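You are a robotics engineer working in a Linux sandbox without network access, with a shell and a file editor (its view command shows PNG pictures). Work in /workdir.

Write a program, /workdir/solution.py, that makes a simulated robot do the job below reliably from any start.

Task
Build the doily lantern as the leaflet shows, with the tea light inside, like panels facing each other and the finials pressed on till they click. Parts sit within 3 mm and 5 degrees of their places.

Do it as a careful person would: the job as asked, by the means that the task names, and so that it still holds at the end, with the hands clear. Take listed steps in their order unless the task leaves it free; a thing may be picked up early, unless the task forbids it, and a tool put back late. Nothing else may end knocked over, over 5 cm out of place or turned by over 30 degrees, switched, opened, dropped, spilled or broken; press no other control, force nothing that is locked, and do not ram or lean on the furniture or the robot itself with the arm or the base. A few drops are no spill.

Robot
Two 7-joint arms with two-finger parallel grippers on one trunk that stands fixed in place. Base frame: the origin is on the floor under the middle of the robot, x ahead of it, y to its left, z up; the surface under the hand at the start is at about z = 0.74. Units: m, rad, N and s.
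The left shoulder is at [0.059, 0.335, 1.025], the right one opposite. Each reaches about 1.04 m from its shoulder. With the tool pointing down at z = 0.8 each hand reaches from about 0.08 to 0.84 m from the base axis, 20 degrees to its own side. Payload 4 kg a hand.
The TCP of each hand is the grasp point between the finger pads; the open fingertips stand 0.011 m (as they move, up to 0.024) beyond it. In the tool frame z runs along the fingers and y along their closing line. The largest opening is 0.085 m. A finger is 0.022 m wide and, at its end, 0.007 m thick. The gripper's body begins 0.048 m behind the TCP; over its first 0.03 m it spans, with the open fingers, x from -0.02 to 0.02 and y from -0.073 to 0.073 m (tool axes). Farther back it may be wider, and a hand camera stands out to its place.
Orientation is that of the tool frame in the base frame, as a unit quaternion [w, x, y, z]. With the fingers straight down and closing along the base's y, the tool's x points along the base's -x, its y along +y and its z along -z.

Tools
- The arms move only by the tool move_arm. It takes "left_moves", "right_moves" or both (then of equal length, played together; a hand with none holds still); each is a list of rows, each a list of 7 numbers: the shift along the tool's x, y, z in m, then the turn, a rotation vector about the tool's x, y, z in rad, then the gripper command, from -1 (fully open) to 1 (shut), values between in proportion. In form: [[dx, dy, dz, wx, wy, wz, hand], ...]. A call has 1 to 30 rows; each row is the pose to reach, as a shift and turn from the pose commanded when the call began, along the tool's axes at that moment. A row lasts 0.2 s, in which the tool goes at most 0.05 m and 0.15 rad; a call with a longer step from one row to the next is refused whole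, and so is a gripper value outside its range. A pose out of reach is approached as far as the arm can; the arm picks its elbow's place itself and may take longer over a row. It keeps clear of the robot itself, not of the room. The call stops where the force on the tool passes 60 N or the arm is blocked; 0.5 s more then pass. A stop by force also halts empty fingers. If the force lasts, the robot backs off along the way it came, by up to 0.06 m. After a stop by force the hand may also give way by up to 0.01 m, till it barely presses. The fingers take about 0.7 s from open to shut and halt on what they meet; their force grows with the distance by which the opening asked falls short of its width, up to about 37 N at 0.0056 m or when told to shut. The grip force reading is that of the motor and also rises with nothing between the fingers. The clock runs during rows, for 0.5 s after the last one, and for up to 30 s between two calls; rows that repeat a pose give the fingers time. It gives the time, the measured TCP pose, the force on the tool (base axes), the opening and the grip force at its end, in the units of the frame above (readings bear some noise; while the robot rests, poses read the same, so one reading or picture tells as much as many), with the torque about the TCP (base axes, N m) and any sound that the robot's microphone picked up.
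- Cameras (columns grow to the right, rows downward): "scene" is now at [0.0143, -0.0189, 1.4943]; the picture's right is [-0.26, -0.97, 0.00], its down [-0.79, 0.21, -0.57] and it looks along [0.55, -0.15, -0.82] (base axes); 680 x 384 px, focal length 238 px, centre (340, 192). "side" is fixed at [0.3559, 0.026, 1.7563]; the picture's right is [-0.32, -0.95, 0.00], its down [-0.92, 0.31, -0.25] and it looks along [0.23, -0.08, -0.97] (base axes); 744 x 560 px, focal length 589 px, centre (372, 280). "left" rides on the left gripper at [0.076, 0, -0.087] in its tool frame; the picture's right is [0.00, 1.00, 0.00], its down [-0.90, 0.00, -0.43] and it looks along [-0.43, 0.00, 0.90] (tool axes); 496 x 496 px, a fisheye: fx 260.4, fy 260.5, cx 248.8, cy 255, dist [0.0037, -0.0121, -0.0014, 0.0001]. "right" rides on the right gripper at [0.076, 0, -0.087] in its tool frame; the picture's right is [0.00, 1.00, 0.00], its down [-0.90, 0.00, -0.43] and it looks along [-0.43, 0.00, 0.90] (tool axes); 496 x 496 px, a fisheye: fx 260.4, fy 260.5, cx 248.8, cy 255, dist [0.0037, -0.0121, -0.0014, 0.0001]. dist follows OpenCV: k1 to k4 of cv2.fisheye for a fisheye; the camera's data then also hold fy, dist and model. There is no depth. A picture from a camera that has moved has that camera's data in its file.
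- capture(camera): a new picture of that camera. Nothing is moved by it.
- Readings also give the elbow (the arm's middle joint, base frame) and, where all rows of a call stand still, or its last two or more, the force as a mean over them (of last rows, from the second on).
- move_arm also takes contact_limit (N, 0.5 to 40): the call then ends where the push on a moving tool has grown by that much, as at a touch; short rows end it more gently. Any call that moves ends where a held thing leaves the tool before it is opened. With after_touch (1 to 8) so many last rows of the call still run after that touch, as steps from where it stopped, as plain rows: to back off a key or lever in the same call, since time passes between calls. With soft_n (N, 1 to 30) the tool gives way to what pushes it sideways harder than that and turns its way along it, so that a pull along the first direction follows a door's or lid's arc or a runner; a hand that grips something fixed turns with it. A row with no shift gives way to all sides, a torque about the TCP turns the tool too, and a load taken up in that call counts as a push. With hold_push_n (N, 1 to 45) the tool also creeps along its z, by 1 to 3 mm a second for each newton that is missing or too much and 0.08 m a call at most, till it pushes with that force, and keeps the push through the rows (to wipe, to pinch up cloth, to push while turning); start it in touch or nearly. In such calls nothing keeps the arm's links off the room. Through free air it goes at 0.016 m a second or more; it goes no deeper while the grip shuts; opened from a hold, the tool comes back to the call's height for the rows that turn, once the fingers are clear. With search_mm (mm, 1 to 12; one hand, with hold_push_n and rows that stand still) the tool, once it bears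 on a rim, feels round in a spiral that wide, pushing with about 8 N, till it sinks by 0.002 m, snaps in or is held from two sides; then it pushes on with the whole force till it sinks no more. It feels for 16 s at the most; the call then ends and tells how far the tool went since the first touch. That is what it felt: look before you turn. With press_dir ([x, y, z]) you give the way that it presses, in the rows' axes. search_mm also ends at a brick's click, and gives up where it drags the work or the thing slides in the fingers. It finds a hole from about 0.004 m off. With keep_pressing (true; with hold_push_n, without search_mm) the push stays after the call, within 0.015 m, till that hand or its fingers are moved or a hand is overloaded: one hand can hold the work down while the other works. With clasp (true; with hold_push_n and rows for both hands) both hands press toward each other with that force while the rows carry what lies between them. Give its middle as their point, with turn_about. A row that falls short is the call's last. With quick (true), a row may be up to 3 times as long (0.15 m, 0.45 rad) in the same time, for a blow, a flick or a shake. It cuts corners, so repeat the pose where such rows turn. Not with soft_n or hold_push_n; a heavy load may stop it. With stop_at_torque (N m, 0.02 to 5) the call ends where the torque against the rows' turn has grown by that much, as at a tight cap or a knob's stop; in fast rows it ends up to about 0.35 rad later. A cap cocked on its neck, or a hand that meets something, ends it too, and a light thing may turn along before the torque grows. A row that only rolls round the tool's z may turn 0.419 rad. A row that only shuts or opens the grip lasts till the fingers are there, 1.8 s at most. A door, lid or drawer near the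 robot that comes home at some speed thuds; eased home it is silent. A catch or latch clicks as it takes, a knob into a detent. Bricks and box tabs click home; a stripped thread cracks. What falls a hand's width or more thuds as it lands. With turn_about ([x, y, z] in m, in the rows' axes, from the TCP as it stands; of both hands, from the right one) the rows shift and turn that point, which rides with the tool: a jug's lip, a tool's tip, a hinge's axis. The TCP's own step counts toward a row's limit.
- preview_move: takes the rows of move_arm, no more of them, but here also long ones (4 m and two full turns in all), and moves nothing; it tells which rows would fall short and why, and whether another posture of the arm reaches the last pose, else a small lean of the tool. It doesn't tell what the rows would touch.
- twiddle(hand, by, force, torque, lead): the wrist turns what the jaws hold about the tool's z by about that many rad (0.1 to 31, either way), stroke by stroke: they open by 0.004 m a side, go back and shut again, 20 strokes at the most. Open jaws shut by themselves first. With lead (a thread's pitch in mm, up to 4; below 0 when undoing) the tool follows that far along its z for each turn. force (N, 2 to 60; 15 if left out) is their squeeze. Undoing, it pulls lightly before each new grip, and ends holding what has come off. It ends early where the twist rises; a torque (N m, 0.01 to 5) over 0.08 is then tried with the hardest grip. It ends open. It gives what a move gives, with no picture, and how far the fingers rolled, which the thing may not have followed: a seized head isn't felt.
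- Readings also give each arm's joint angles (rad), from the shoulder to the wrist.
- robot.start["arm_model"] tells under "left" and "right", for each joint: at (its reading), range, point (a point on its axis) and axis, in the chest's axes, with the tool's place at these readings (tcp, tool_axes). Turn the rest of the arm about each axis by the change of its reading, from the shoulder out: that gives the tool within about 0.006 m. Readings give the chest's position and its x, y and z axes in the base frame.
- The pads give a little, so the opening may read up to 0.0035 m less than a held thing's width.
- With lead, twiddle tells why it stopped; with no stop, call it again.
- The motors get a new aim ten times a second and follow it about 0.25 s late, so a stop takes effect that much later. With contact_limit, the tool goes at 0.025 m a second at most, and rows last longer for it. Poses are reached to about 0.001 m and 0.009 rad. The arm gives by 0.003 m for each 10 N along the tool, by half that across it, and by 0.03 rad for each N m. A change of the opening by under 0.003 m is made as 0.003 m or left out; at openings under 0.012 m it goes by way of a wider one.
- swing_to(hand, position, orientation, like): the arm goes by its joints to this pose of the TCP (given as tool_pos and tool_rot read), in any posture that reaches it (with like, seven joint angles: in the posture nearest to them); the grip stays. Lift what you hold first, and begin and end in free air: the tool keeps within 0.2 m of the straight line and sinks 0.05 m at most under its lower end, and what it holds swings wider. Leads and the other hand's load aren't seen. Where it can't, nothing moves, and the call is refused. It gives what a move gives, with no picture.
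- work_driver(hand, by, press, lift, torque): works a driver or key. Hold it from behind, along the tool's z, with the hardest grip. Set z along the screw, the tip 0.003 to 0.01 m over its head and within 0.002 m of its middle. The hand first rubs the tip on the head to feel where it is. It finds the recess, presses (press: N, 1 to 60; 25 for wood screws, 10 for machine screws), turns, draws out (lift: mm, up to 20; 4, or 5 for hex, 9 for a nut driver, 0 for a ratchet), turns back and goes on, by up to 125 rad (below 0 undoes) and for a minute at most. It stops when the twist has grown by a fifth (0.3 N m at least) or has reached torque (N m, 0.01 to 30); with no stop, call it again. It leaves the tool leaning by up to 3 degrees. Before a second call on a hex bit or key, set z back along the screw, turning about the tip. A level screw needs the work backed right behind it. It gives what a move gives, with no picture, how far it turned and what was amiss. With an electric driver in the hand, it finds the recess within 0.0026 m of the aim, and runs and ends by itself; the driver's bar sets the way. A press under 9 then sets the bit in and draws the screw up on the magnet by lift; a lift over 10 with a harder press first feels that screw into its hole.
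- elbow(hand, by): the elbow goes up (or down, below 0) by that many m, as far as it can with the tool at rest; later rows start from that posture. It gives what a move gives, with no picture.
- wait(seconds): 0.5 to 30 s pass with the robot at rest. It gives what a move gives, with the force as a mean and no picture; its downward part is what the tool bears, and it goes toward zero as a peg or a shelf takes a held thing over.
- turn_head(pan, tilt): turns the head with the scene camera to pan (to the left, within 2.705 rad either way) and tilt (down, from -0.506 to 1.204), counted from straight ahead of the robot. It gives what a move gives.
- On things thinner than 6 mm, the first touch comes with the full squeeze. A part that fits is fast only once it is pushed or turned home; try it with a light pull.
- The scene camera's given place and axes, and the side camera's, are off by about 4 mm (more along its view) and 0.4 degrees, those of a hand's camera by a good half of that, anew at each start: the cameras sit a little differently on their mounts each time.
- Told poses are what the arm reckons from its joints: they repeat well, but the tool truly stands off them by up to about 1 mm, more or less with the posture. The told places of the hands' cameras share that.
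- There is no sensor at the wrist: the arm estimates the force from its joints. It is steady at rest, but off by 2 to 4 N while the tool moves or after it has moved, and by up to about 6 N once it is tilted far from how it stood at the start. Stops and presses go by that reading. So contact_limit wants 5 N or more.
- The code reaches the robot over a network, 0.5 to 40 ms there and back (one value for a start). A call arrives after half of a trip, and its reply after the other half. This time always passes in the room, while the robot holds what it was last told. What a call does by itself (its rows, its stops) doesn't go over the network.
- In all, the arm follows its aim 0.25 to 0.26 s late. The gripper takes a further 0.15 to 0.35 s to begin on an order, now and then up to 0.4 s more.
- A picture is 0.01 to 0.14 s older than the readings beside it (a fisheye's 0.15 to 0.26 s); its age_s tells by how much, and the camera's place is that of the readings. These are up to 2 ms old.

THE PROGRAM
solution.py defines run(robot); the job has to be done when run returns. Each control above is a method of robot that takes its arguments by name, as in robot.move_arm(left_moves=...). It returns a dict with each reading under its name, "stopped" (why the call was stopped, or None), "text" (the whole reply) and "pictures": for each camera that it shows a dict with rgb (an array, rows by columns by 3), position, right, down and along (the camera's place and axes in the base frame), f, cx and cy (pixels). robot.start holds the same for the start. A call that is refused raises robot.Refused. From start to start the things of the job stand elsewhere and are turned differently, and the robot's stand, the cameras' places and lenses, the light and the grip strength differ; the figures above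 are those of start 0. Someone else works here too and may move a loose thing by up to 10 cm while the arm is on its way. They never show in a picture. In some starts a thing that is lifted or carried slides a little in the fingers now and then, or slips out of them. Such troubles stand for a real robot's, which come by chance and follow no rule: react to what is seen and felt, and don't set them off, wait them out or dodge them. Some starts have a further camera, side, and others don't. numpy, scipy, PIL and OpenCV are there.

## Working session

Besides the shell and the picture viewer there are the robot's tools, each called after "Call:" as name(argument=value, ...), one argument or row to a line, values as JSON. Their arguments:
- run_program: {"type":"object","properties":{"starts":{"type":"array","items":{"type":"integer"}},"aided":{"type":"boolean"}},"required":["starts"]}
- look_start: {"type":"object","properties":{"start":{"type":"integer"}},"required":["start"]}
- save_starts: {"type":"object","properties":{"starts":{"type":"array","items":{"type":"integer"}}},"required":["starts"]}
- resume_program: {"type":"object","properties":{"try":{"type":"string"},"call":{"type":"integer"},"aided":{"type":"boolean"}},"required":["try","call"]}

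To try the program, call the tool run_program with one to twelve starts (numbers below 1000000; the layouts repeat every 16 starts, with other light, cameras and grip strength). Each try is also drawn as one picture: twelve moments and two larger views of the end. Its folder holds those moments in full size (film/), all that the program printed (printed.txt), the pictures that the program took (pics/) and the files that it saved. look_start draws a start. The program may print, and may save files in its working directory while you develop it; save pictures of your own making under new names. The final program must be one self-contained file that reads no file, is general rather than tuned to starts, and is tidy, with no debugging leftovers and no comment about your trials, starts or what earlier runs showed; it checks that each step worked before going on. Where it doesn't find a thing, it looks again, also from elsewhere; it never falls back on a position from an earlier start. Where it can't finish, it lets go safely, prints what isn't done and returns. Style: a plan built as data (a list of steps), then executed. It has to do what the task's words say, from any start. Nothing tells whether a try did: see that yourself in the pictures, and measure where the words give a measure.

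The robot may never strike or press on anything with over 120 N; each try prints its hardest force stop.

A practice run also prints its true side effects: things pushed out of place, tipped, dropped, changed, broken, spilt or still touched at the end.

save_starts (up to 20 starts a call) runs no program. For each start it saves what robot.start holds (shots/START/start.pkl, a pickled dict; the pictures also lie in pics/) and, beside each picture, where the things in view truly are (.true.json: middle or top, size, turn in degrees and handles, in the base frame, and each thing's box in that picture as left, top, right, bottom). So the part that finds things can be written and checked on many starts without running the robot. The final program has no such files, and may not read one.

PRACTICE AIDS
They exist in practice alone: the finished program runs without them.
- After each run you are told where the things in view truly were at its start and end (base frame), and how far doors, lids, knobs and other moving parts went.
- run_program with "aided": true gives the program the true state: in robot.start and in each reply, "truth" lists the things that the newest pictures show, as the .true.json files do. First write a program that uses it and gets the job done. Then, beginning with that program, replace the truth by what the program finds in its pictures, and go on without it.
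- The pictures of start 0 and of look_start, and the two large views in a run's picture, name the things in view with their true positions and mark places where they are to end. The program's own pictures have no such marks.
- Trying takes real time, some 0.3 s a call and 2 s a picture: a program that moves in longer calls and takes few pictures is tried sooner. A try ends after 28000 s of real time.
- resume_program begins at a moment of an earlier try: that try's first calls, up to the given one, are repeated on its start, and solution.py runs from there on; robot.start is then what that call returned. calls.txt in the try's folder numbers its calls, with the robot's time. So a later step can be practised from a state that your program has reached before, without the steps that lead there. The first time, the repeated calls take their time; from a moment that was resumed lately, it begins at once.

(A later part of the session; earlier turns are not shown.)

```bash
cd /workdir/dev; cat p6_scene.py
```

```text
# ---------------------------------------------------------------- what is on the table

SURVEY = [('left', (.44, .04, 1.12), 50, 52), ('left', (.44, .04, 1.12), 0, 52), ('left', (.58, .16, 1.13), -110, 60),
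          ('left', (.44, .34, 1.12), -30, 50), ('right', (.56, -.16, 1.12), -70, 58),
          ('right', (.57, -.30, 1.12), -15, 60), ('right', (.43, -.38, 1.11), 25, 54),
          ('right', (.54, -.12, 1.12), 90, 52)]
SECOND_SURVEY = [('left', (.36, .20, 1.10), 10, 45), ('left', (.52, -.05, 1.10), -40, 58),
                 ('left', (.62, .30, 1.10), -70, 50), ('right', (.36, -.15, 1.10), -25, 45),
                 ('right', (.62, -.36, 1.10), 40, 60), ('right', (.62, -.10, 1.10), 60, 56)]
WORK_AREA = np.array([(.28, -.66), (.90, .42)])
DROP_AREA = np.array([(.20, -.72), (.95, .55)])
ON_TABLE = spread((5, 5, .2), (.05, .05, 3))
LEAST_SCORE = {'post rack': .5, 'panel rack': .25, 'base': .45, 'roof': .62, 'finial': .62, 'tea light': .7}
LEAST_SHARE = 0.55
NEXT_LEAFLET = 0.83


def part(name, local, parent=None):
    return Body(name, SHAPES[name], local, parent)


def level_spread(body, shift=5, angle=3):
    """The spread of a body that may slide and turn on a level face."""
    return spread((shift, shift, .25), (.1, .1, angle), body.T)


def at_rest(shape, T):
    """The pose near T in which a part would rest on the bare table."""
    hull = ConvexHull(shape.corners - shape.middle)
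    cones = hull.points[hull.simplices]
    centre = np.average(cones.sum(1) / 4, 0, np.abs(np.linalg.det(cones)))
    normals, heights = hull.equations[:, :3] @ T[:3, :3].T, -hull.equations @ np.r_[centre, 1]
    angles = np.arccos(np.clip(-normals[:, 2], -1, 1))
    k = np.argmin(heights / shape.radius + .02 * angles + 5 * np.maximum(angles - 20 * DEG, 0))
    T = about(apply(T, shape.middle), turn(unit(np.cross(EZ, normals[k])), angles[k])) @ T
    return raised(T, TABLE - apply(T, shape.corners)[:, 2].min())


def lookalikes(body):
    """The poses that colours alone can hardly tell from the body's."""
    middle = body.shape.middle
    if body.name == 'post':
        level = body.T @ turn(EZ, heading(body.T[2, :2]))
        return [level @ about(middle, turn(EX, flip * DEG)) @ turn(EZ, roll * DEG)
                for flip in (0, 180) for roll in (0, 30, 60)]
    if body.name == 'tea light':
        attitudes = [body.T, np.eye(4)] + [spin @ turn(EY, tilt * DEG) for spin in spins(6) for tilt in (90, 135)]
        return [pose(apply(body.T, EZ * .0085), R) @ pose(-EZ * .0085) for R in attitudes]
    if body.name == 'finial':
        return [pose(body.middle, R) @ pose(-middle) for R in [np.eye(4)] + [spin @ LYING for spin in spins(6)]]
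    return [shifted(body.T, body.T[:3, k] * d) for k, d in ((0, 0), (1, .003), (1, -.003), (2, .004), (2, -.004))]


def lid(area, height):
    """An obstacle that keeps the arms above an area in which things may stand anywhere."""
    shape = Shape(box(area[:, 0], area[:, 1], (height - MM, height), WHITE, edged=False))
    shape.skin = thinned(shape.skin, .02)
    return Body('lid', shape, np.eye(4))


class Scene:
    """The things on the table, as far as they have been seen."""

    def __init__(self, rig):
        self.rig, self.bodies, self.screens, self.far, self.right = rig, [], [], .70, -.58
        self.lids = [lid(np.array([(.33, -.55), (.90, .50)]), .93)]

    @property
    def walls(self):
        """The planes that bound the arms: the room's walls, and one that leans back behind the farthest thing."""
        parts = [b for b in self.bodies if b.name != 'leaflet' and not b.held]
        far = max([self.far] + [apply(b.T, b.shape.corners)[:, 0].max() for b in parts]) + .04
        back = -rotation(EY * LEAFLET_LEAN)[:, 0]
        return np.array([[*back, -back @ (far, 0, TABLE)], [-1, 0, 0, self.far + .19], [0, 1, 0, -self.right]])

    def named(self, *names):
        return [b for b in self.bodies if b.name in names]

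    def riders(self, body):
        return [b for b in self.bodies if body in b.lineage()[1:]]

    def look_from(self, hand, T):
        q = Space(self, hand, parked=True).posture([T], [hand.width])[1]
        if q is None or hand.load:
            return []
        travel(self, hand, T, q)
        return self.rig.look(hand.name)

    def look_around(self, places):
        views = []
        for name, lens, azimuth, pitch in places:
            hand = self.rig.hands[name]
            views += self.look_from(hand, camera_at(np.array(lens), 0, azimuth * DEG, pitch * DEG))
        return views

    def survey(self):
        """Finds the whole kit, and how the hands' cameras sit."""
        views = self.look_around(SURVEY)
        try:
            self.identify(views)
        except Trouble:
            self.bodies = []
            self.identify(views + self.look_around(SECOND_SURVEY))
        self.lids = []
        self.read_grooves(self.named('post'), views)

    def is_free(self, body, T):
        """Whether a body at T would stand clear of the other things."""
        others = [b for b in self.bodies if body not in b.lineage() and not b.held]
        points = np.vstack([apply(b.T, np.vstack([b.shape.skin, b.shape.middle])) for b in others] + [np.zeros((0, 3))])
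        behind = [apply(inv(b.T), T[:3, 3]) for b in self.named('leaflet')]
        return (box_distance(apply(inv(T), points), body.shape.boxes).min() > -3 * MM
                and not any(x > 0 and abs(y) < .25 for x, y, _ in behind))

    def matches(self, views, body, area):
        """The scores and poses at which a body, with what it carries, could be in an area; the best first."""
        group, small, start = [body] + self.riders(body), body.shape.radius < 0.04, body.T
        period = {'base': 90, 'roof': 90, 'tea light': 1}.get(body.name, 180) if len(group) == 1 else 360
        turns = np.arange(0, period, 30 if small else 6) * DEG
        for score, motion in itertools.islice(search(views, group, area, turns, .003 if small else .005), 12):
            if self.is_free(body, motion @ start):
                body.put(motion @ start)
                near = body.middle[:2] + np.array([[-.012], [.012]])
                for _, nudge in itertools.islice(search(views, group, near, np.arange(-6, 7, 2) * DEG, .002), 1):
                    yield score, nudge @ motion @ start

    def add(self, views, name, T, area=WORK_AREA, contents=()):
        body = part(name, raised(T, TABLE))
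        self.bodies = self.bodies + [body] + [part(n, local, body) for n, local in contents]
        score, T = next(self.matches(views, body, area), (0, None))
        if score < LEAST_SCORE[name]:
            raise Trouble(f'the {name} was not found')
        body.put(T)
        return body

    def calibrate(self, views, free, anchors=(), reaches=(6, 4, 2.5)):
        hands = self.rig.hands.values()
        pads = [Body('pads', OPEN_PADS, np.eye(4), hand) for hand in hands]
        cameras = {**{h.mount: spread(2.5, .35) for h in hands}, **{v: spread(.3, .04) for v in views}}
        return fit(views, {**free, **cameras}, self.bodies, pads + list(anchors), reaches)

    def identify(self, views):
        self.bodies, upright = [], np.eye(4)
        for view in views:
            view.allow_for([])
        self.base, roof = self.add(views, 'base', upright), self.add(views, 'roof', upright)
        self.calibrate(views, {b: ON_TABLE for b in self.bodies})
        post_rack = self.add(views, 'post rack', upright,
                             contents=[('post', pose((0, .048 * k, RACK_FLOOR))) for k in np.arange(4) - 1.5])
        panel_rack = self.add(views, 'panel rack', upright,
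                              contents=[('pink panel', pose((0, .038 * k, RACK_FLOOR))) for k in np.arange(4) - 1.5])
        posts, panels = self.riders(post_rack), self.riders(panel_rack)
        free = {b: ON_TABLE for b in self.bodies if b.parent is None}
        self.calibrate(views, free, posts)
        for panel in panels:
            panel.name = paper_colour(views, panel, self.bodies)
            panel.shape = SHAPES[panel.name]
            self.find_lean(views, panel)
        if len(self.named('pink panel')) != 2:
            raise Trouble('the colours of the panels could not be told apart')
        free.update({b: spread((.7, .7, .3), (.2, .2, 1)) for b in posts})
        free.update({b: spread((1, 1, .3), (1, .2, 1)) for b in panels})
        self.calibrate(views, free, reaches=(2.5, 2))
        leaflet = part('leaflet', find_leaflet(views, max(.68, apply(roof.T, roof.shape.corners)[:, 0].max() - .03)))
        self.bodies.append(leaflet)
        self.screens = [part('leaflet', shifted(leaflet.T, EY * NEXT_LEAFLET))]
        self.far, self.right = leaflet.T[0, 3], table_edge(views)
        area = np.array([WORK_AREA[0], (WORK_AREA[1, 0], max(post_rack.T[1, 3], panel_rack.T[1, 3]) + .06)])
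        finials = [self.add(views, 'finial', raised(LYING, .0079), area) for _ in range(4)]
        tea = self.add(views, 'tea light', upright, area)
        for finial in finials:
            self.orient(views, finial)
        fit(views, {tea: ON_TABLE}, self.bodies, reaches=(3, 2))

    def best_fit(self, views, body, poses, deviations, reaches=(5, 3, 2)):
        """Fits a body from each of these poses and keeps the best; returns the share of its outline found."""
        results, riders = [], self.riders(body)
        for T in poses:
            body.put(T, body.parent)
            results.append((share(fit(views, {body: deviations}, self.bodies, riders, reaches), body, *riders),
                            body.local))
        found, body.local = max(results, key=first)
        return found

    def find_lean(self, views, panel):
        """Finds to which side a panel leans in its slot."""
        return self.best_fit(views, panel, [levelled(panel.T) @ turn(EX, a * DEG) for a in (-3.5, 0, 3.5)],
                             spread((1, .7, .3), (1, .2, 1)), (4, 2.5, 2))

    def orient(self, views, body, count=6):
        """Finds which way round a lying finial points."""
        poses = [about(body.middle, spin) @ body.T for spin in spins(count)]
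        return self.best_fit(views, body, poses, level_spread(body, 3, 25), (3, 2, 1.5))

    def viewpoints(self, hand, points, azimuths, distances, pitches, space, dislike=lambda eye: 0, count=3):
        """The best few poses and postures from which a hand's camera sees the points, with their costs."""
        placed = [(b.shape, b.T) for b in self.bodies] + space.blinds
        target, options, best = points.mean(0) + EZ * 0.02, [], []
        for azimuth, distance, pitch in itertools.product(azimuths, distances, pitches):
            T = camera_at(target, distance, azimuth, pitch * DEG)
            options.append((4 * distance + dislike((T @ LENS)[:3, 3]), T))
        for cost, T in sorted(options, key=first):
            limit = best[-1][0] if len(best) == count else np.inf
            if cost < limit:
                effort, q = space.posture([T], [OPEN], margin=0.025)
                if cost + effort < limit:
                    cost += effort + 3 * (1 - in_sight(placed, (T @ LENS)[:3, 3], points).mean())
                    best = sorted(best + [(cost, hand, T, q)], key=first)[:count]
        return best

    def look_at(self, points, azimuths, distances=(.2, .25, .3), pitches=(35, 48, 60)):
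        """A view of the points by the empty hand that gets the best one."""
        options = [option for hand in self.rig.hands.values() if not hand.load for option in
                   self.viewpoints(hand, points, azimuths, distances, pitches, Space(self, hand, parked=True), count=1)]
        if not options:
            return []
        _, hand, T, q = min(options, key=first)
        hand.open_to(OPEN)
        travel(self, hand, T, q)
        return self.rig.look(hand.name)

    def confirm(self, views, body):
        """Measures a body and its carrier anew; they have to be about where they were."""
        carrier, before = body.lineage()[-1], body.T
        free = {body: level_spread(body, 1, 1), **{v: spread(.5, .05) for v in views}}
        free[carrier] = level_spread(carrier, 2.5, 10 if body.name == 'finial' else 1.5)
        others = [b for b in self.riders(carrier) if b is not body]
        tally = fit(views, free, self.bodies, others)
        found = share(tally, body)
        if body.name == 'finial':
            found = self.orient(views, body, 2)
        elif body is not carrier and body.name != 'post':
            found = self.find_lean(views, body)
        log('confirm', body.name, '%.2f %.2f' % (found, share(tally, carrier, *others)), show(inv(before) @ body.T))
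        if body is not carrier and share(tally, carrier, body, *others) < LEAST_SHARE:
            raise Astray(carrier, 'is not where it was')
        if found < LEAST_SHARE:
            raise Astray(body, 'is not where it was')

    def stayed(self, views, rack, slot, height):
        """Whether a rack still stands on the table after a part was drawn that high out of one of its slots."""
        start, inward = rack.T, unit((rack.T[:3, 3] - slot) * (1, 1, 0))
        edge = start[:3, 3] + inward * np.abs(rack.shape.corners[:, 1]).max()
        tipped = [about(edge, rotation(np.cross(EZ, inward) * h / norm(edge - slot))) @ start
                  for h in (height / 2, height)]
        hanging = self.best_fit(views, rack, tipped + [raised(start, height)], spread(2, (2, 1, 1)))
        risen = apply(rack.T @ inv(start), slot)[2] - slot[2]
        standing = self.best_fit(views, rack, [start], spread((2, 2, .2), (.1, .1, 1)))
        log('  rack standing %.2f hanging %.2f risen %.1f' % (standing, hanging, risen * 1000), show(inv(start) @ rack.T))
        if risen > .006 and hanging > standing + .1:
            rack.put(start)
            return False
        return True

    def circle_round(self, spot, radius, azimuths, distances, pitches):
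        points = spot + circle(radius, .01)
        return [view for azimuth in azimuths
                for view in self.look_at(points, (azimuth + np.arange(-40, 41, 20)) * DEG, distances, pitches)]

    def refind(self, body):
        """Looks for a thing that was moved or dropped: round its last place first, then everywhere."""
        start, spot, reach = (body.local, body.parent), np.r_[body.middle[:2], TABLE], np.array([[-1], [1]])
        height = max(apply(b.T, b.shape.corners)[:, 2].max() for b in [body] + self.riders(body))
        self.lids = [lid(spot[:2] + .15 * reach, min(height, TABLE + .19))]
        views = self.circle_round(spot, .08, (0, 110, -110), (.3, .36), (55, 70))
        for area in (np.clip(spot[:2] + .25 * reach, *DROP_AREA), DROP_AREA):
            if area is DROP_AREA:
                views += self.look_around(SURVEY)
            found = self.locate(views, body, area)
            if found > .35 and (found < .75 or body.parent is None and body.name in LONE_PROBES):
                close = self.circle_round(body.middle, body.shape.radius, (55, -55), (.22, .27), (45, 60))
                views += close
                found = self.locate(views[:3] + close if area is not DROP_AREA else views, body, body.middle[:2] + .1 * reach)
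            if found > .55:
                break
            body.local, body.parent = start
        else:
            raise Trouble(f'the {body.name} was not found again')
        self.lids = []
        if body.name == 'post' and body.parent is None:
            self.read_grooves([body], views)

    def locate(self, views, body, area):
        """Tries a body in its last seats, on the table and in free attitudes; returns how well the best fits."""
        results, lone = [(0, body.local, body.parent)], body.name in LONE_PROBES and not self.riders(body)

        def rating(outline, bonus):
            colours = resemblance(views, body.name, body.T[None], 2)[0] if lone else outline
            log('  match %.2f %.2f %.2f' % (outline, colours, bonus), body.parent and body.parent.name, show(body.T))
            free = body.parent or self.is_free(body, body.T)
            return (outline + colours) / 2 + bonus if free else 0, body.local, body.parent

        def flat_rating(T, bonus):
            body.put(T)
            return rating(self.best_fit(views, body, [T], level_spread(body)), bonus)

        for view in views:
            view.allow_for([b for b in self.bodies if body not in b.lineage()])
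        for seat in [seat for seat in (body.slot, body.seat) if seat and seat.parent]:
            body.put(seat.T, seat.parent)
            results.append(rating(self.find_lean(views, body) if seat.parent.name == 'panel rack'
                                  else self.best_fit(views, body, [seat.T], spread(1, 1)), .08))
        body.put(pose(EZ * TABLE))
        for score, T in [] if lone else list(itertools.islice(self.matches(views, body, area), 3)):
            results.append(flat_rating(T, .3 * (score - 1)))
        for T in tumble(views, body, area)[:3] if lone else []:
            body.put(T)
            results.append(max((rating(self.best_fit(views, body, [guess], spread(4, 6), (6, 4, 2.5, 2)), -.04)
                                for guess in lookalikes(body)), key=first))
            rest, middle = at_rest(body.shape, results[-1][1]), body.shape.middle
            if norm(apply(rest, middle) - apply(results[-1][1], middle)) < .012:
                results.append(flat_rating(rest, 0))
        found, body.local, body.parent = max(results, key=first)
        log('refound', body.name, body.middle, show(body.T), '%.2f' % found)
        return found

    def read_grooves(self, posts, views=()):
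        """Looks at posts from their corners until it is plain which of their faces have the grooves."""
        views, unsure = list(views), list(posts)
        for side in (45, -45, 25, -25, 70, -70):
            facing = wrap(heading(unsure[0].T[:, 1]), np.pi / 2)
            points = np.array([apply(p.T, EZ * .107) for p in unsure])
            fresh = self.look_at(points, facing + (side + np.array([-10, 0, 10])) * DEG,
                                 pitches=(25, 35, 45))
            if fresh:
                fit(views + fresh, {**{p: level_spread(p, .7, 1) for p in posts}, fresh[0]: spread(1.5, .2)},
                    self.bodies, reaches=(4, 2.5, 2))
            views += fresh
            for post in list(unsure):
                quarters, certainty = groove_turn(views, post, self.bodies)
                log('groove', quarters, round(certainty, 2))
                if certainty > 0.6:
                    post.local = post.local @ turn(EZ, quarters * np.pi / 2)
                    unsure.remove(post)
            if not unsure:
                return
        raise Trouble('the grooves of a post could not be made out')
```

```bash
cd /workdir/dev; cat p7_grips.py p9_plan.py
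```

```text
# ---------------------------------------------------------------- grips and the choice among them

class Grip:
    """Where the tool stands on a part: its fingertips reach depth past the origin of a frame on the part.

    A grip on a round handle has turns about the part's axis at which it holds as well.
    """

    def __init__(self, frame, depth, width, opening, cost=0.0, turns=()):
        self.width, self.opening, self.widths, self.cost, self.turns = width, opening, (width, opening), cost, turns
        self.local = frame @ pose(EZ * (depth - tip_length(width)))


def on_axis(height, azimuth, tilt):
    return pose(EZ * height) @ tool_axes(azimuth * DEG, tilt * DEG)


def end_grip(tilt, lowest, width, opening, cost=0.0, turns=()):
    """A grip from above whose lowest pad corner is at a given height of the part."""
    aside = .006 * np.clip(tilt / 24, -1, 1)
    frame = on_axis(lowest + (PAD - abs(aside)) * abs(np.sin(tilt * DEG)), 0, tilt) @ pose(-EX * aside)
    return Grip(frame, 0, width, opening, cost + (tilt / 20) ** 2, turns)


def side_grips(azimuths, tilt, reach, lowest, *sizes):
    """Slanting grips that can take a part as it lies, since the pads go no more than reach past its axis."""
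    s, c = np.sin(tilt * DEG), np.cos(tilt * DEG)
    depth = (reach - PAD * abs(c)) / s
    return [Grip(on_axis(lowest + depth * c + PAD * s, azimuth, sign * tilt), depth, *sizes)
            for azimuth in azimuths for sign in (1, -1)]


def post_sides(tilt, lowest, cost):
    return side_grips((0, 90, 180, 270), tilt, .0065, lowest, .018, .034, cost)


def panel_faces(x, z, tilts, depth, cost):
    """Grips on a panel's faces, for which the fingers come over a point of its outline."""
    return [Grip(pose(EX * x) @ on_axis(z, azimuth, sign * tilt), depth, .003, .018, cost)
            for tilt in tilts for azimuth, sign in ((0, 1), (180, -1))]


def panel_edges(height, tilt, skew, cost):
    """Pinches across a panel's width, for which the fingertips reach only to the middle of its thickness."""
    s, c = np.sin(skew * DEG), np.cos(skew * DEG)
    depth = .041 * s - PAD / np.tan(tilt * DEG)
    return [Grip(on_axis(height, 90 + way * skew, sign * tilt), depth, .082 * c + .0032 * s, OPEN, cost)
            for sign in (1, -1) for way in ((1, -1) if skew else (1,))]


def finial_sides(tilt, lowest, cost):
    return side_grips([0], tilt, .0067, lowest, .0158, .032, cost)


GRIPS = {
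    'base': [end_grip(tilt, DECK + .001, .0436, .062, turns=spins(24)) for tilt in (-24, -16, -8, 0, 8, 16, 24)],
    'tea light': [end_grip(tilt, .0085, .038, .056) for tilt in (-32, -24, -16, -8, 0, 8, 16, 24, 32)],
    'post': [Grip(on_axis(.1235, azimuth, tilt), depth, .018, .034, cost + ((tilt - 15) / 40) ** 2)
             for azimuth in (0, 90, 180, 270) for tilt in (-52, -40, -25, -10, 5, 18, 30, 40, 52)
             for depth, cost in ((.022, 0), (.008, .6))],
    **dict.fromkeys(PANELS, [Grip(on_axis(PANEL_HEIGHT, 0, tilt), .022, .003, .018, ((tilt - 5) / 25) ** 2)
                             for tilt in (-30, -15, 0, 10, 20, 30)]),
    'roof': [end_grip(tilt, .029, .022, .040, turns=spins(24)) for tilt in (-36, -24, -12, 0, 12, 24, 36)],
    'finial': finial_sides(80, -.002, 0) + finial_sides(70, -.002, 0) + finial_sides(58, -.004, .2)
    + finial_sides(45, -.005, .4) + finial_sides(32, -.004, .2)
    + [end_grip(tilt, .002, .0158, .032, .3) for tilt in (-16, 0, 16)],
}
PICKING_GRIPS = {
    'base': [],
    'tea light': [Grip(on_axis(.0075, 0, sign * tilt), .007, .038, .056, abs(tilt - 140) / 30)
                  for tilt in (95, 115, 135, 155) for sign in (1, -1)],
    'roof': [Grip(pose((-.064, y, .0035)) @ turn(EX, side * DEG) @ tool_axes(0, (90 + tilt) * DEG), .02, .007, .026,
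                  abs(tilt) / 60 + 8 * abs(y)) for y in (0, -.035, .035) for tilt in (0, -30, 30) for side in (90, -90)],
    'post': [grip for tilt in (90, 65, 115, 40, 140) for lowest in (.045, .025, .004, .07)
             for grip in post_sides(tilt, lowest, abs(tilt - 90) / 80 + 8 * abs(lowest - .045))],
    **dict.fromkeys(PANELS, panel_faces(-.041, .0545, (90, 65), .02, 0) + panel_faces(-.041, .095, (90, 115), .012, .3)
                    + panel_faces(-.039, .107, (30, 45, 60), .02, .1) + panel_faces(-.028, .109, (0, -30), .012, .3)
                    + panel_faces(0, .109, (0, 25), .009, .5)
                    + [grip for height in (.04, .015, .06) for tilt, skew in ((90, 0), (70, 0), (50, 0), (90, 12), (90, 24))
                       for grip in panel_edges(height, tilt, skew, .6 + (90 - tilt) / 30 + skew / 20 + 8 * abs(height - .04))]),
    'finial': [grip for tilt in (90, 102, 115, 130, 145) for grip in finial_sides(tilt, -.003, (tilt - 90) / 100)]
    + [Grip(pose(EZ * .011) @ turn(EX, a * DEG) @ DOWN @ pose(EX * x), .004, .022, .038, .8)
       for a in (90, -90) for x in (-.005, .005)],
}
FLIPS = spins(2) + [about(EZ * PANEL_HEIGHT / 2, turn(axis, np.pi)) for axis in (EX, EY)]
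SYMMETRY = {'base': spins(4), 'roof': spins(4), 'tea light': spins(24), 'finial': spins(24), 'post': spins(1),
            **dict.fromkeys(PANELS, FLIPS)}
RISE = {'base': .03, 'tea light': .045, 'post': .055, 'roof': .035, 'finial': .035, **dict.fromkeys(PANELS, .04)}


class Reach:
    """A way for a hand to be at a part: the tool's pose, the part's turn, and the pose and posture before that."""

    def __init__(self, cost=np.inf, T=None, spin=None, before=None, q=None):
        self.cost, self.T, self.spin, self.before, self.q = cost, T, spin, before, q


def above(tool, height):
    """The pose from which the fingers come down square to their closing line."""
    return shifted(tool, unit(EZ - tool[2, 1] * tool[:3, 1]) * height)


def reach(space, T, hold, widths, turns, rise, approach=raised):
    """The best way to have a part at T, turned in one of the ways given, with the tool at hold on it."""
    best, slant = Reach(), .15 if len(turns) > 4 else .87
    for spin in turns:
        tool = T @ spin @ hold
        if tool[2, 2] < 0.1 and abs(tool[2, 1]) < slant:
            cost, q = space.posture([approach(tool, rise), tool], widths)
            if cost < best.cost:
                best = Reach(cost, tool, spin, approach(tool, rise), q)
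    return best
# ---------------------------------------------------------------- the job

LANTERN = Shape(box(.064, .064, (0, .167), BROWN, edged=False), box(.011, .011, (.167, .186), BRASS, edged=False))
ROOM_AROUND = {'finial': (.045, .10), 'tea light': (.025, .04), 'roof': (.02, .05)}
TRIES = 8


class Builder(Handler):
    """The steps of the job. Each can be called again after it has run into trouble."""

    def __init__(self, robot):
        super().__init__(Scene(Rig(robot)))
        self.site, self.lost = None, []

    def site_cost(self, T):
        cost = norm((T[:2, 3] - (.49, -.06)) / (.07, .12)) ** 2 + (wrap(heading(T[:, 0]), np.pi / 2) / (25 * DEG)) ** 2
        for body in self.loose(but=self.scene.base):
            room = room_around(LANTERN, T, body)
            least, wish = ROOM_AROUND.get(body.name, (.045, .08))
            cost += 1.5 * np.clip((wish - room) / (wish - least), 0, 1)
            if room < least:
                cost += {'finial': 1, 'tea light': 3, 'roof': 6}.get(body.name, 100)
        return cost

    def clear_places(self, body, T):
        """Poses on the table with room all round for a part that rests as it does at T, the nearest first."""
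        others, lantern, places = self.loose(but=body), Body('lantern', LANTERN, self.site), []
        for x, y, _ in grid(np.arange(.36, .70, .02), np.arange(-.48, .12, .02), 0):
            middle = apply(T, body.shape.middle)
            place = shifted(T, (x - middle[0], y - middle[1], 0))
            room = min(room_around(body.shape, place, lantern) - .10, *[room_around(body.shape, place, b) for b in others])
            if room > .02:
                places.append((.3 * norm(middle[:2] - (x, y)) + np.hypot(x - .5, (y + .2) / 2) - 5 * min(room, .055), place))
        chosen = []
        for _, place in sorted(places, key=first):
            if all(gap(place, other)[0] > .05 for other in chosen):
                chosen.append(place)
        return chosen[:4]

    def table_seats(self, body, T):
        """Seats on the table for a part that has lain at T. A post is stood up if possible, a panel never."""
        rest = at_rest(body.shape, T)
        attitudes = [(pose(np.r_[rest[:2, 3], TABLE]), spins(12))] if body.name == 'post' else []
        attitudes += [(rest, None)] if lean(rest) > 1 or body.name not in ('post', *PANELS) else []
        return [Seat(body.name, place, turns=turns) for T, turns in attitudes for place in self.clear_places(body, T)]

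    def shift(self, body, seats):
        """Moves a part to the first of these seats that can be reached; says whether there was one."""
        for seat in seats:
            choice = self.choose([body], seat, GRIPS[body.name] + PICKING_GRIPS[body.name])
            if choice:
                self.take(*choice)
                self.put(choice[0], seat)
                return True
        return False

    def put_aside(self, hand):
        """Puts the load back where it came from, or else on the table."""
        body = hand.load
        for seat in [body.slot or body.origin, body.origin] + self.table_seats(body, body.origin.T):
            if self.way_to_put(hand, seat, hand.grip, inv(body.local)).q is not None:
                return self.put(hand, seat)
        raise Trouble(f'the {body.name} cannot be put down')

    def cramped(self, body):
        """Whether a part lies in the lantern's way, or could hardly be taken once the lantern stands beside it."""
        room = room_around(LANTERN, self.site, body)
        if body.name != 'finial' or not ROOM_AROUND['finial'][0] < room < .12:
            return room < ROOM_AROUND[body.name][0]
        gone = [body, self.scene.base] + self.scene.named('roof', 'tea light')
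        spaces = [Space(self.scene, hand, gone, parked=True, extra=[Body('lantern', LANTERN, self.site)])
                  for hand in self.hands]
        return all(self.way_to_take(space.hand, body, grip, space)[0].cost > 1.5
                   for space in spaces for grip in GRIPS['finial'][:6])

    # ---- the steps

    def survey(self):
        self.scene.survey()

    def choose_site(self):
        base = self.scene.base
        sites = [pose(p) for p in grid(np.arange(.41, .62, .015), np.arange(-.30, .08, .015), TABLE)]
        self.site = min([(self.site_cost(base.T) - 2, base.T)] + [(self.site_cost(T), T) for T in sites], key=first)[1]
        log('site', show(base.T), self.site_cost(base.T), '->', show(self.site), self.site_cost(self.site))

    def make_room(self):
        for body in self.loose(but=self.scene.base):
            if body.name in ROOM_AROUND and self.cramped(body):
                self.shift(body, self.table_seats(body, body.T))

    def site_base(self):
        base = self.scene.base
        distance, angle = min((gap(base.T @ spin, self.site) for spin in SYMMETRY['base']), key=lambda g: g[1])
        if distance > .015 or angle > .1 or lean(base.T) > DEG:
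            roomy = all(room_around(LANTERN, self.site, b) > .008 for b in self.loose(but=base))
            if not (roomy and self.shift(base, [Seat('base', self.site)])) and lean(base.T) > DEG:
                self.drag(base)
                raise Trouble('the base does not lie flat')
        base.local = self.site = flat_pose(*base.T[:2, 3], TABLE, wrap(heading(base.T[:, 0]), np.pi / 2))

    def install(self, name, quarter):
        """Fills one seat of the lantern; returns the part that sits in it."""
        base = self.scene.base
        local, entry, hover = SEATS[name]
        seat, parts = Seat(name, turn(EZ, quarter * np.pi / 2) @ local, base, entry, hover), self.scene.named(name)
        for body in parts:
            if body.parent is base and gap(body.T, seat.T)[0] < .01:
                return body
        spare = [b for b in parts if b.parent is not base]
        fallen = [b for b in spare if b.parent is None and b.origin and (b.slot or not b.seat or b.seat.parent)]
        hand = next((hand for hand in self.hands if hand.load), None) or self.fetch(fallen or spare, seat)
        body, self.rig.clicks = hand.load, 0
        self.put(hand, seat)
        return body

    def fetch(self, parts, seat):
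        """Gets one of the parts into a hand that can bring it to the seat; returns that hand.

        A part that lies awkwardly is passed from hand to hand, laid down elsewhere or dragged out first.
        """
        name, loose = seat.name, [b for b in parts if b.parent is None]
        passed = name != 'finial'
        for limit in (3, 4, np.inf, np.inf, np.inf):
            choice = self.choose(parts, seat, GRIPS[name], limit)
            if choice:
                self.take(*choice)
                return choice[0]
            choice = passed and loose and self.choose(loose, None, PICKING_GRIPS[name], limit)
            if choice:
                self.take(*choice)
                self.hand_over(choice[0], seat)
                return choice[0].other
            if loose and (passed or not any(self.shift(b, self.table_seats(b, b.T)) for b in loose)) and limit > 3:
                self.drag(loose[0])
        raise Trouble(f'no {name} can be brought to its place')

    def cap(self, quarter):
        finial = self.install('finial', quarter)
        if not self.rig.clicks:
            self.press(finial)

    def finish(self):
        for hand in self.hands:
            hand.open_to(OPEN)
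            park(self.scene, hand)

    def recover(self, trouble):
        """Finds again what went astray, and frees the hands unless their load can still be used."""
        if isinstance(trouble, Astray) and trouble.body not in self.lost:
            self.lost.append(trouble.body)
        for hand in self.hands:
            if hand.T[2, 3] < 1.0:
                hand.rise(.06)
        while self.lost:
            self.scene.refind(self.lost[0])
            self.lost.pop(0)
        for hand in self.hands:
            if hand.load and not (isinstance(trouble, Astray) and hand.load.seat and hand.load.seat.parent is self.scene.base):
                self.put_aside(hand)

    def give_up(self):
        """Puts down what is held, if need be right below the hand, and takes the hands away."""
        for hand in self.hands:
            with contextlib.suppress(Trouble):
                if hand.load:
                    self.put_aside(hand)
            with contextlib.suppress(Trouble):
                if hand.load:
                    hand.move(raised(hand.aim, TABLE - hand.aim[2, 3]), step=.005, contact_limit=6)
                    self.let_go(hand, hand.load.T)
        with contextlib.suppress(Trouble):
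            self.finish()

    def perform(self, action, arguments):
        trouble, self.tried = None, []
        for _ in range(TRIES):
            try:
                if trouble:
                    self.recover(trouble)
                return action(self, *arguments)
            except Trouble as error:
                trouble = error.with_traceback(None)
                log('TROUBLE', trouble)
        raise trouble


PLAN = [('find the parts', Builder.survey),
        ('choose where to build', Builder.choose_site),
        ('make room for the base', Builder.make_room),
        ('set the base within reach', Builder.site_base),
        ('make room round the base', Builder.make_room),
        ('put the tea light in the ring', Builder.install, 'tea light', 0),
        *[('stand a post in its socket', Builder.install, 'post', k) for k in (1, 2, 0, 3)],
        *[('slide in a pink panel', Builder.install, 'pink panel', k) for k in (1, 3)],
        *[('slide in a blue panel', Builder.install, 'blue panel', k) for k in (0, 2)],
        ('lay the roof on the pins', Builder.install, 'roof', 0),
        *[('press on a finial', Builder.cap, k) for k in (1, 2, 0, 3)],
        ('take the hands away', Builder.finish)]


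def run(robot):
    builder = Builder(robot)
    for k, (title, action, *arguments) in enumerate(PLAN):
        log('==', title)
        try:
            builder.perform(action, arguments)
        except Trouble as trouble:
            builder.give_up()
            print(f'Stopped, because {trouble}. Not done:', '; '.join(step[0] for step in PLAN[k:]))
            return
```

```bash
cd /workdir/dev; cat p8_build.py
```

```text
# ---------------------------------------------------------------- taking parts and putting them in

class Seat(Body):
    """A place for a part, which waits at the height hover above it and slides in from the height entry."""

    def __init__(self, name, local, parent=None, entry=0.0, hover=.035, turns=None):
        super().__init__(name, SHAPES[name], local, parent)
        self.entry, self.hover, self.turns = entry, hover, turns or SYMMETRY[name]


SEATS = {'tea light': (pose((0, 0, DECK)), .0074, .04), 'post': (pose((-PITCH, -PITCH, .008)), .020, .045),
         **dict.fromkeys(PANELS, (pose((0, -PITCH, DECK)), .110, .15)), 'roof': (pose((0, 0, .138)), .0193, .045),
         'finial': (pose((-PITCH, -PITCH, .145)), .0123, .035)}
MOUTHS = {'tea light': circle(.023, .001), 'post': border(.011, .011, .002), 'roof': border(.05, .05, .011),
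          **dict.fromkeys(PANELS, grid((-.039, .039), 0, (.003, .015))), 'finial': grid(0, 0, (-.002, .002, .006, .024))}
PECKS = [np.zeros(2)] * 2 + [np.array([np.cos(2.4 * k), np.sin(2.4 * k)]) * 0.4 * MM * np.sqrt(k) for k in range(1, 23)]
MEETING_PLACES = [(x, y, z) for z in (.9, 1.0) for x, y in ((.55, 0), (.5, -.15), (.5, .15), (.65, -.1), (.42, 0))]
BACK = pose(-EZ * .05)


def room_around(shape, T, body):
    """The distance on the table between a shape at T and a body."""
    frame = flat_pose(*T[:2, 3], 0, heading(T[:, np.abs(T[2, :3]).argmin()]))
    corners = apply(inv(frame) @ T, shape.corners)
    outline = np.array([[corners.min(0) - EZ, corners.max(0) + EZ]])
    return box_distance(apply(inv(frame) @ body.T, body.shape.skin), outline)[0]


def grip_spread(body, slide=1.9, swing=2.6):
    """The spread of a held body, which can slide and swing between the pads but hardly across them."""
    return spread((slide, .4, slide), (.6, swing, .6), body.local)


def slips(body):
    """Poses to which a held part may have slid or swung between the pads."""
    tool = body.parent.T
    closing, pads = tool[:3, 1], apply(tool, EZ * .012)
    aside = unit(np.cross(closing, EZ))
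    moves = [pose(-EZ * d) for d in (-.008, .006, .012, .018)] + [pose(aside * d) for d in (-.008, .008)]
    return [move @ body.T for move in moves + [about(pads, turn(closing, a * DEG)) for a in (-12, -6, 6, 12)]]


class Handler:
    """Takes parts and puts them into seats or on the table."""

    def __init__(self, scene):
        self.scene, self.rig, self.hands = scene, scene.rig, list(scene.rig.hands.values())
        self.tried = []

    def way_to_take(self, hand, body, grip, space=None):
        """The way to a part, and the tool's pose on that part once it is held."""
        space = space or Space(self.scene, hand, [body], parked=True)
        way = reach(space, body.T, grip.local, grip.widths, grip.turns or SYMMETRY[body.name], RISE[body.name], above)
        return way, way.spin @ grip.local if way.q is not None and grip.turns else grip.local

    def way_to_put(self, hand, seat, grip, hold, space=None):
        return reach(space or Space(self.scene, hand, parked=True), seat.T, hold, grip.widths, seat.turns, seat.hover)

    def choose(self, bodies, seat, grips, limit=np.inf):
        """The best hand, part and grip for a seat, or only for picking up, or None. Tried ones count for less."""
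        best, least = None, limit
        for hand in self.hands:
            spaces = {b: Space(self.scene, hand, [b], parked=True) for b in bodies}
            for grip in sorted(grips, key=lambda g: g.cost):
                cost = grip.cost + .4 * self.tried.count((hand, grip)) + .1 * [h for h, _ in self.tried].count(hand)
                if cost < least:
                    way, hold, body = min((self.way_to_take(hand, b, grip, spaces[b]) + (b,) for b in bodies),
                                          key=lambda option: option[0].cost)
                    cost += way.cost
                    if cost < least and seat:
                        cost += self.way_to_put(hand, seat, grip, hold, spaces[body]).cost
                    if cost < least:
                        best, least = (hand, body, grip), cost
        log('choose', bodies and bodies[0].name, best and (best[0].name, grips.index(best[2])), round(least, 2))
        return best

    def take(self, hand, body, grip):
        scene, rise = self.scene, RISE[body.name]
        way, hold = self.way_to_take(hand, body, grip)
        self.tried.append((hand, grip))
        hand.open_to(grip.opening)
        travel(scene, hand, way.before, way.q)
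        scene.confirm(self.rig.look(hand.name), body)
        tool, rack = body.T @ way.spin @ grip.local, body.parent
        if gap(tool, way.T)[1] > 12 * DEG:
            raise Trouble(f'the {body.name} lies another way round')
        hand.move(above(tool, rise - .005))
        if grip.opening == OPEN and not hand.move(above(tool, .007), step=.005, contact_limit=8):
            hand.settle(above(tool, .007), tool[:3, 3])
            tool = above(hand.aim, -.007)
        if hand.move(tool, step=.005, contact_limit=8) and hand.T[2, 3] > tool[2, 3] + .002:
            hand.move(above(tool, rise))
            raise Astray(body.lineage()[-1], 'was in the way of the fingers')
        if grip.opening == OPEN:
            hand.move(above(tool, -.005), step=.001, contact_limit=5)
            log('  table', show(inv(tool) @ hand.T), hand.force)
        if not self.shut(hand, grip):
            hand.move(above(tool, rise))
            raise Astray(body.lineage()[-1], 'was missed by the grip')
        if rack:
            body.slot = Seat(body.name, levelled(body.local), rack, rack.shape.corners[:, 2].max() - RACK_FLOOR, rise)
        body.origin, body.seat = body.slot if rack else Seat(body.name, at_rest(body.shape, body.T)), None
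        hand.load, body.parent, body.local = body, hand, inv(hold)
        if rack:
            self.draw_out(hand, body.slot)
        else:
            hand.move(raised(tool, .02), step=.005)
        hand.move(raised(hand.aim, rise - .02), step=.015)
        for _ in range(6):
            if Space(scene, hand).box_gaps(body.T, body.shape.boxes).min() < .004:
                hand.rise(.025)

    def shut(self, hand, grip):
        """Closes the fingers for a grip; opens them again unless they meet the width expected."""
        least, most = (.072, .0835) if grip.opening == OPEN else (max(grip.width - .0035, .0012), grip.width + .0015)
        hand.open_to(max(grip.width - .006, 0))
        hand.stay(2)
        hand.grip, hand.held_width = grip, hand.width
        if least < hand.width < most and hand.width > max(grip.width - .005, 0):
            return True
        hand.open_to(grip.opening)
        return False

    def meeting(self, giver, grip, hold):
        """The way to a place in the air where the other hand can get to hold on the load, both hands forming a V."""
        scene, body, own, best = self.scene, giver.load, inv(giver.load.local), Reach()
        apart = box_distance(apply(inv(hold) @ own, hand_skin(round(giver.width, 2))), hand_boxes(grip.opening)).min()
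        if apart < .007:
            return best
        down, across = unit(own[:3, 2] + hold[:3, 2]), unit(own[:3, 2] - hold[:3, 2])
        level = pose(R=np.diag([giver.side, -giver.side, -1]) @ [np.cross(across, down), across, down])
        spaces = [Space(scene, hand, parked=True) for hand in (giver, giver.other)]
        for place, yaw, pitch, roll in itertools.product(MEETING_PLACES, (0, 30, -30), (0, -30), (0, 20, -20)):
            cost = 200 * max(.015 - apart, 0) + 3 * (place[2] - .9) + (abs(yaw) + abs(pitch) + abs(roll)) / 200
            T = (pose(place) @ turn(EZ, yaw * DEG) @ turn(EY, pitch * DEG) @ turn(EX, roll * DEG) @ level
                 @ pose(-body.shape.middle))
            if cost < best.cost and spaces[0].box_gaps(T, body.shape.boxes).min() > .025:
                effort, q = spaces[0].posture([T @ own @ BACK, T @ own], giver.grip.widths, .008)
                if cost + effort < best.cost:
                    elbow = giver.kinematics.forward(q[None])[0][0, 3]
                    space = Space(scene, giver.other, [body], beside=(T @ own, elbow))
                    cost += effort + space.posture([T @ hold @ BACK, T @ hold], grip.widths, .004)[0]
                    if cost < best.cost:
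                        best = Reach(cost, T @ own, None, T @ own @ BACK, q)
        return best

    def hand_over(self, giver, seat):
        """Passes the load to the other hand, in a grip with which that can bring it to the seat."""
        scene, body, taker, options = self.scene, giver.load, giver.other, []
        grips = [(g.cost + self.way_to_put(taker, seat, g, g.local).cost, g) for g in GRIPS[body.name]]
        for cost, grip in sorted(grips, key=first):
            for hold in [spin @ grip.local for spin in grip.turns or SYMMETRY[body.name]]:
                if cost < min([np.inf] + [option[0] - .5 for option in options]):
                    way = self.meeting(giver, grip, hold)
                    options.append((cost + way.cost, way, grip, hold))
        cost, way, grip, hold = min(options + [(np.inf, None, None, None)], key=first)
        if cost == np.inf:
            raise Trouble(f'the {body.name} cannot be passed to the other hand')
        log('meeting', taker.name, GRIPS[body.name].index(grip), round(cost, 2), way.T[:3, 3], len(options))
        taker.open_to(grip.opening)
        travel(scene, giver, way.before, way.q)
        giver.move(way.T, step=.02)
        tool = body.T @ hold
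        q = Space(scene, taker, [body]).posture([tool @ BACK, tool], grip.widths)[1]
        if q is None or not try_routes(scene, taker, tool @ BACK, q):
            raise Trouble(f'the {taker.name} hand cannot get to the {body.name}')
        views, held = self.rig.look(taker.name, giver.name), body.local
        skewed = [body.T @ turn(EZ, a * DEG) for a in (0, -20, -10, 10, 20)]
        scene.best_fit(views, body, skewed + slips(body), spread(3, 4))
        found = share(fit(views, {body: spread(2, 3), views[1]: spread(1.2, .2)}, scene.bodies, reaches=(3, 2)), body)
        log('  in hand %.2f' % found, show(inv(held) @ body.local), groove_turn(views, body, scene.bodies) if body.name == 'post' else '')
        if found < .4:
            body.local = held
            raise Trouble(f'the {body.name} is not held as it should be')
        tool = body.T @ hold
        taker.move(tool @ BACK)
        blocked = taker.move(tool, step=.005, contact_limit=8) and gap(taker.T, tool)[0] > .003
        if blocked or not self.shut(taker, grip):
            taker.move(tool @ BACK)
            raise Trouble(f'the {taker.name} hand missed the {body.name}')
        giver.load, taker.load, body.parent, body.local = None, body, taker, inv(hold)
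        giver.open_to(giver.grip.opening)
        giver.move(giver.aim @ BACK, step=.008, contact_limit=10)

    def drag(self, body):
        """Draws a part that cannot be gripped to a freer place, under the tip of a shut hand."""
        scene, best, T, shape = self.scene, Reach(), body.T, body.shape
        spaces, others = [Space(scene, hand, [body], parked=True) for hand in self.hands], self.loose(but=body)
        jam = lambda d: box_distance(apply(inv(shifted(T, d)), spaces[0].points), shape.boxes).min()
        room = lambda d: min([.06] + [room_around(shape, shifted(T, d), other) for other in others])
        pulls = [spin[:3, 0] * length for spin in spins(16) for length in (.05, .09)]
        pulls = [(10 * norm((body.middle + d)[:2] - (.52, -.1)) ** 2 - 10 * room(d) + 2 * norm(d), d) for d in pulls
                 if all(jam(s * d) > min(jam(0 * d), 0) - .002 for s in (.1, .25, .5, .75, 1))]
        over = body.middle + (np.vstack([np.eye(3), -np.eye(3), [0, 0, 0]]) * np.ptp(shape.corners, axis=0) * .3) @ T[:3, :3].T
        depths = [cast([(shape, T)], p + EZ * .2, -EZ[None])[0][0] for p in over]
        tops = [p + EZ * (.2 - depth) for p, depth in zip(over, depths) if depth < 1]
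        for (cost, pull), top in itertools.product(sorted(pulls, key=first)[:6], tops):
            cost += 10 * (top[2] - TABLE) + 5 * norm(top - body.middle) + 2 * np.cross(top - body.middle, unit(pull))[2] ** 2 / .01
            for space, azimuth, tilt in itertools.product(spaces, np.arange(8) * np.pi / 4, (0, 25, -25, -45)):
                if cost + abs(tilt) / 50 + .05 < best.cost:
                    tool = pose(top) @ tool_axes(azimuth, tilt * DEG) @ pose((-PAD * np.sign(tilt), 0, -tip_length(0)))
                    effort, q = space.posture([raised(tool, .04), shifted(tool, pull), tool], [0], -.002)
                    if cost + abs(tilt) / 50 + effort < best.cost:
                        best, hand, way = Reach(cost + abs(tilt) / 50 + effort, tool, None, raised(tool, .04), q), space.hand, pull
        if best.q is None:
            raise Trouble(f'the {body.name} cannot be reached')
        log('drag', hand.name, way, show(best.T), best.cost)
        hand.open_to(0)
        travel(scene, hand, best.before, best.q)
        hand.move(raised(best.T, .006), step=.005, contact_limit=8)
        hand.move(raised(best.T, -.012), step=.002, contact_limit=6)
        hand.move(shifted(hand.aim, way), step=.005, contact_limit=12)
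        log('  dragged', show(inv(best.T) @ hand.T), hand.force)
        body.put(shifted(T, (hand.T - best.T)[:3, 3] * (1, 1, 0)))
        hand.rise(.06)
        scene.refind(body)

    def loose(self, but):
        return [b for b in self.scene.bodies if b.parent is None and b is not but]

    def draw_out(self, hand, slot):
        """Lifts the load out of its slot, leaning it a little inward so that it cannot wedge and take the rack along."""
        body, rack, pivot = hand.load, slot.parent, apply(slot.T, EZ * slot.entry / 2)
        inward = unit((rack.T[:3, 3] - pivot) * (1, 1, 0))
        for angle in (1.2, -.5, 2.5):
            axis = (hand.aim @ body.local)[:3, 2]
            start = about(pivot, rotation(np.cross(axis, EZ + inward * angle * DEG))) @ hand.aim
            hand.move(start, raised(start, .02), step=.003)
            if self.scene.stayed(self.rig.look(hand.name), rack, pivot, .02):
                return
            hand.move(start, step=.002, contact_limit=8)
        self.let_go(hand, slot.T, rack)
        raise Astray(rack, f'came along with a {body.name}')

    def let_go(self, hand, T, parent=None):
        body, hand.load = hand.load, None
        hand.open_to(hand.grip.opening)
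        body.put(T, parent)
        hand.rise(RISE[body.name])

    def put(self, hand, seat):
        """Carries the load to a seat and leaves it there."""
        body = hand.load
        way = self.way_to_put(hand, seat, hand.grip, inv(body.local))
        if way.q is None:
            raise Trouble(f'the {body.name} cannot be brought to its place')
        body.seat = seat
        travel(self.scene, hand, way.before, way.q)
        if seat.parent:
            self.insert(hand, seat, way.spin)
        else:
            self.lay(hand, seat.T @ way.spin)

    def lay(self, hand, T):
        body = hand.load
        tool = T @ inv(body.local)
        hand.move(raised(tool, .008), step=.005, contact_limit=10)
        hand.move(raised(tool, -.001), step=.002, contact_limit=8)
        self.let_go(hand, T)
        self.scene.confirm(self.rig.look(hand.name), body)

    def watch(self, hand, seat):
        """Brings the other hand's camera to where it sees the seat from aside; returns the cameras to use."""
        other, points = hand.other, apply(raised(seat.T, seat.entry), MOUTHS[seat.name])
        space = Space(self.scene, other, sinking=seat.hover)
        own = unit(np.cross(hand.T[:3, 1], EZ))
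        other.open_to(OPEN)
        for _, _, T, q in self.scene.viewpoints(other, points, np.arange(0, 360, 20) * DEG, (.2, .25, .3), (20, 35, 50),
                                                space, lambda eye: 2 * (unit(eye - points.mean(0)) @ own) ** 2):
            if try_routes(self.scene, other, T, q):
                return hand.name, other.name
        log('no watcher')
        return hand.name,

    def measure(self, hand, carrier, cameras, thorough):
        """Measures the held part against the thing that it goes into, and what stands in that."""
        scene, body, riders = self.scene, hand.load, self.scene.riders(carrier)
        views, reaches = self.rig.look(*cameras), (6, 4, 2.5, 2) if thorough else (4, 2.5, 2)
        posts = [b for b in riders if b.name == 'post' and carrier is scene.base]
        for post in posts:
            post.local = post.seat.local
        free = {body: grip_spread(body), carrier: spread((2, 2, .7), (.1, .1, 1))}
        free.update({v: spread(1.2, .2) for v in views[1:]})
        free.update({p: spread((.3, .3, .1), (.15, .15, .7)) for p in posts})
        held, stood, anchors = body.local, carrier.T, [b for b in riders if b not in posts]
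        tally = fit(views, free, scene.bodies, anchors, reaches)
        if share(tally, carrier, *riders) < LEAST_SHARE:
            carrier.put(stood)
            body.local = held
            raise Astray(carrier, 'is not where it was')
        if thorough:
            unmoved = body.local
            slid = scene.best_fit(views, body, slips(body), grip_spread(body, 3.4, 3.6))
            log('  slips %.2f %.2f' % (share(tally, body), slid), show(inv(unmoved) @ body.local))
            if slid > share(tally, body) + (.12 if body.name == 'finial' else .04):
                tally = fit(views, free, scene.bodies, anchors, (2.5, 2))
            else:
                body.local = unmoved
        log('  measure', body.name, '%.2f' % share(tally, body), show(inv(held) @ body.local), '| %.2f' % share(tally, carrier, *riders), show(inv(stood) @ carrier.T))

    def mouth(self, seat):
        """The pose of a seat, moved along with the posts that flank or carry it."""
        posts = [p for p in self.scene.named('post') if p.parent is seat.parent is self.scene.base]
        tops = [(apply(p.T, EZ * POST_LENGTH), apply(p.seat.T, EZ * POST_LENGTH)) for p in posts]
        shifts = [true - ideal for true, ideal in tops if norm((ideal - seat.T[:3, 3])[:2]) < .07]
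        return shifted(seat.T, np.mean(shifts, 0) * (1, 1, 0)) if shifts and seat.name != 'post' else seat.T

    def insert(self, hand, seat, spin):
        """Lines the load up by sight, pecks round the mouth of the seat till it enters, and lowers it home."""
        body, entry, entered = hand.load, seat.entry, 0
        target = lambda height: raised(self.mouth(seat) @ spin @ inv(body.local), height)
        height = lambda: body.T[2, 3] - seat.T[2, 3]
        cameras = self.watch(hand, seat)
        self.measure(hand, seat.parent, cameras, True)
        hand.move(target(seat.hover - .01))
        if hand.move(target(entry + .004), step=.004, contact_limit=8) and height() > entry + .005:
            body.put(raised(body.T, entry - height()), hand)
            hand.move(raised(hand.aim, .005), step=.005)
        for attempt, peck in enumerate(PECKS):
            if attempt % 3 == 0 or attempt == 1:
                self.measure(hand, seat.parent, cameras, attempt % 6 == 1)
            start = shifted(target(entry + .0025), seat.T[:3, :2] @ peck)
            hand.settle(start, apply(start @ body.local, np.zeros(3)))
            start = hand.aim
            hand.move(raised(start, -.008), step=.0015, contact_limit=6)
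            log('  peck', seat.name, attempt, show(inv(self.mouth(seat)) @ body.T @ inv(spin)), hand.force)
            if height() < entry - .003:
                for limit in (8, 12, 18):
                    left = height()
                    if left > (.006 if seat.name == 'finial' else .0018):
                        hand.move(raised(hand.aim, -left - .002), step=.004 if left > .01 else .002, contact_limit=limit)
                log('  lowered', seat.name, attempt, show(inv(seat.T) @ body.T @ inv(spin)), hand.force)
                entered += height() < min(entry - .006, .025)
                if height() < (.009 if seat.name == 'finial' else .003) or entered > 1:
                    break
            hand.move(raised(start, .0015), step=.005)
        else:
            hand.move(target(seat.hover), step=.01)
            raise Trouble(f'the {seat.name} would not go in')
        self.let_go(hand, seat.T @ spin, seat.parent)
        self.check_seated(body, self.rig.look(*cameras))

    def check_seated(self, body, views):
        scene, ideal = self.scene, body.local
        free = {body: spread((1, 1, 2), (1, 1, 2)), **{v: spread(1, .15) for v in views}}
        others = [b for b in scene.riders(body.parent) if b is not body]
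        found = share(fit(views, free, scene.bodies, [body.parent] + others, (4, 2.5, 2)), body)
        log('  placed', body.name, '%.2f' % found, show(inv(ideal) @ body.local), groove_turn(views, body, scene.bodies) if body.name == 'post' else '')
        off, body.local = gap(ideal, body.local)[0], ideal
        if body.name != 'finial' and (found < .45 or off > .003):
            raise Astray(body, 'does not sit in its place')

    def press(self, finial):
        """Presses a finial down with one fingertip of a shut hand until it clicks."""
        scene = self.scene
        hold = pose((0, 0, .022)) @ DOWN @ pose((0, .0035, -tip_length(0)))
        ways = [(reach(Space(scene, hand, [finial], parked=True), finial.T, hold, [0], spins(12), .035), hand)
                for hand in self.hands]
        way, hand = min(ways, key=lambda option: option[0].cost + 2 * norm(option[1].T[:3, 3] - finial.middle))
        if way.q is None:
            raise Trouble('a finial cannot be reached from above')
        hand.open_to(0)
        travel(scene, hand, way.before, way.q)
        for force in (22, 32, 45):
            hand.move(raised(way.T, .008), step=.005, contact_limit=8)
            touched = hand.move(raised(way.T, -.005), step=.0015, contact_limit=6)
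            log('  touch', show(inv(way.T) @ hand.T), hand.force)
            if touched:
                hand.stay(8, hold_push_n=force)
                log('  press', force, show(inv(way.T) @ hand.T), hand.force, self.rig.clicks)
            hand.move(raised(hand.aim, .008), step=.004)
            if self.rig.clicks or not touched:
                break
        hand.move(way.before, step=.01)
        if not self.rig.clicks:
            raise Astray(finial, 'did not click')
```

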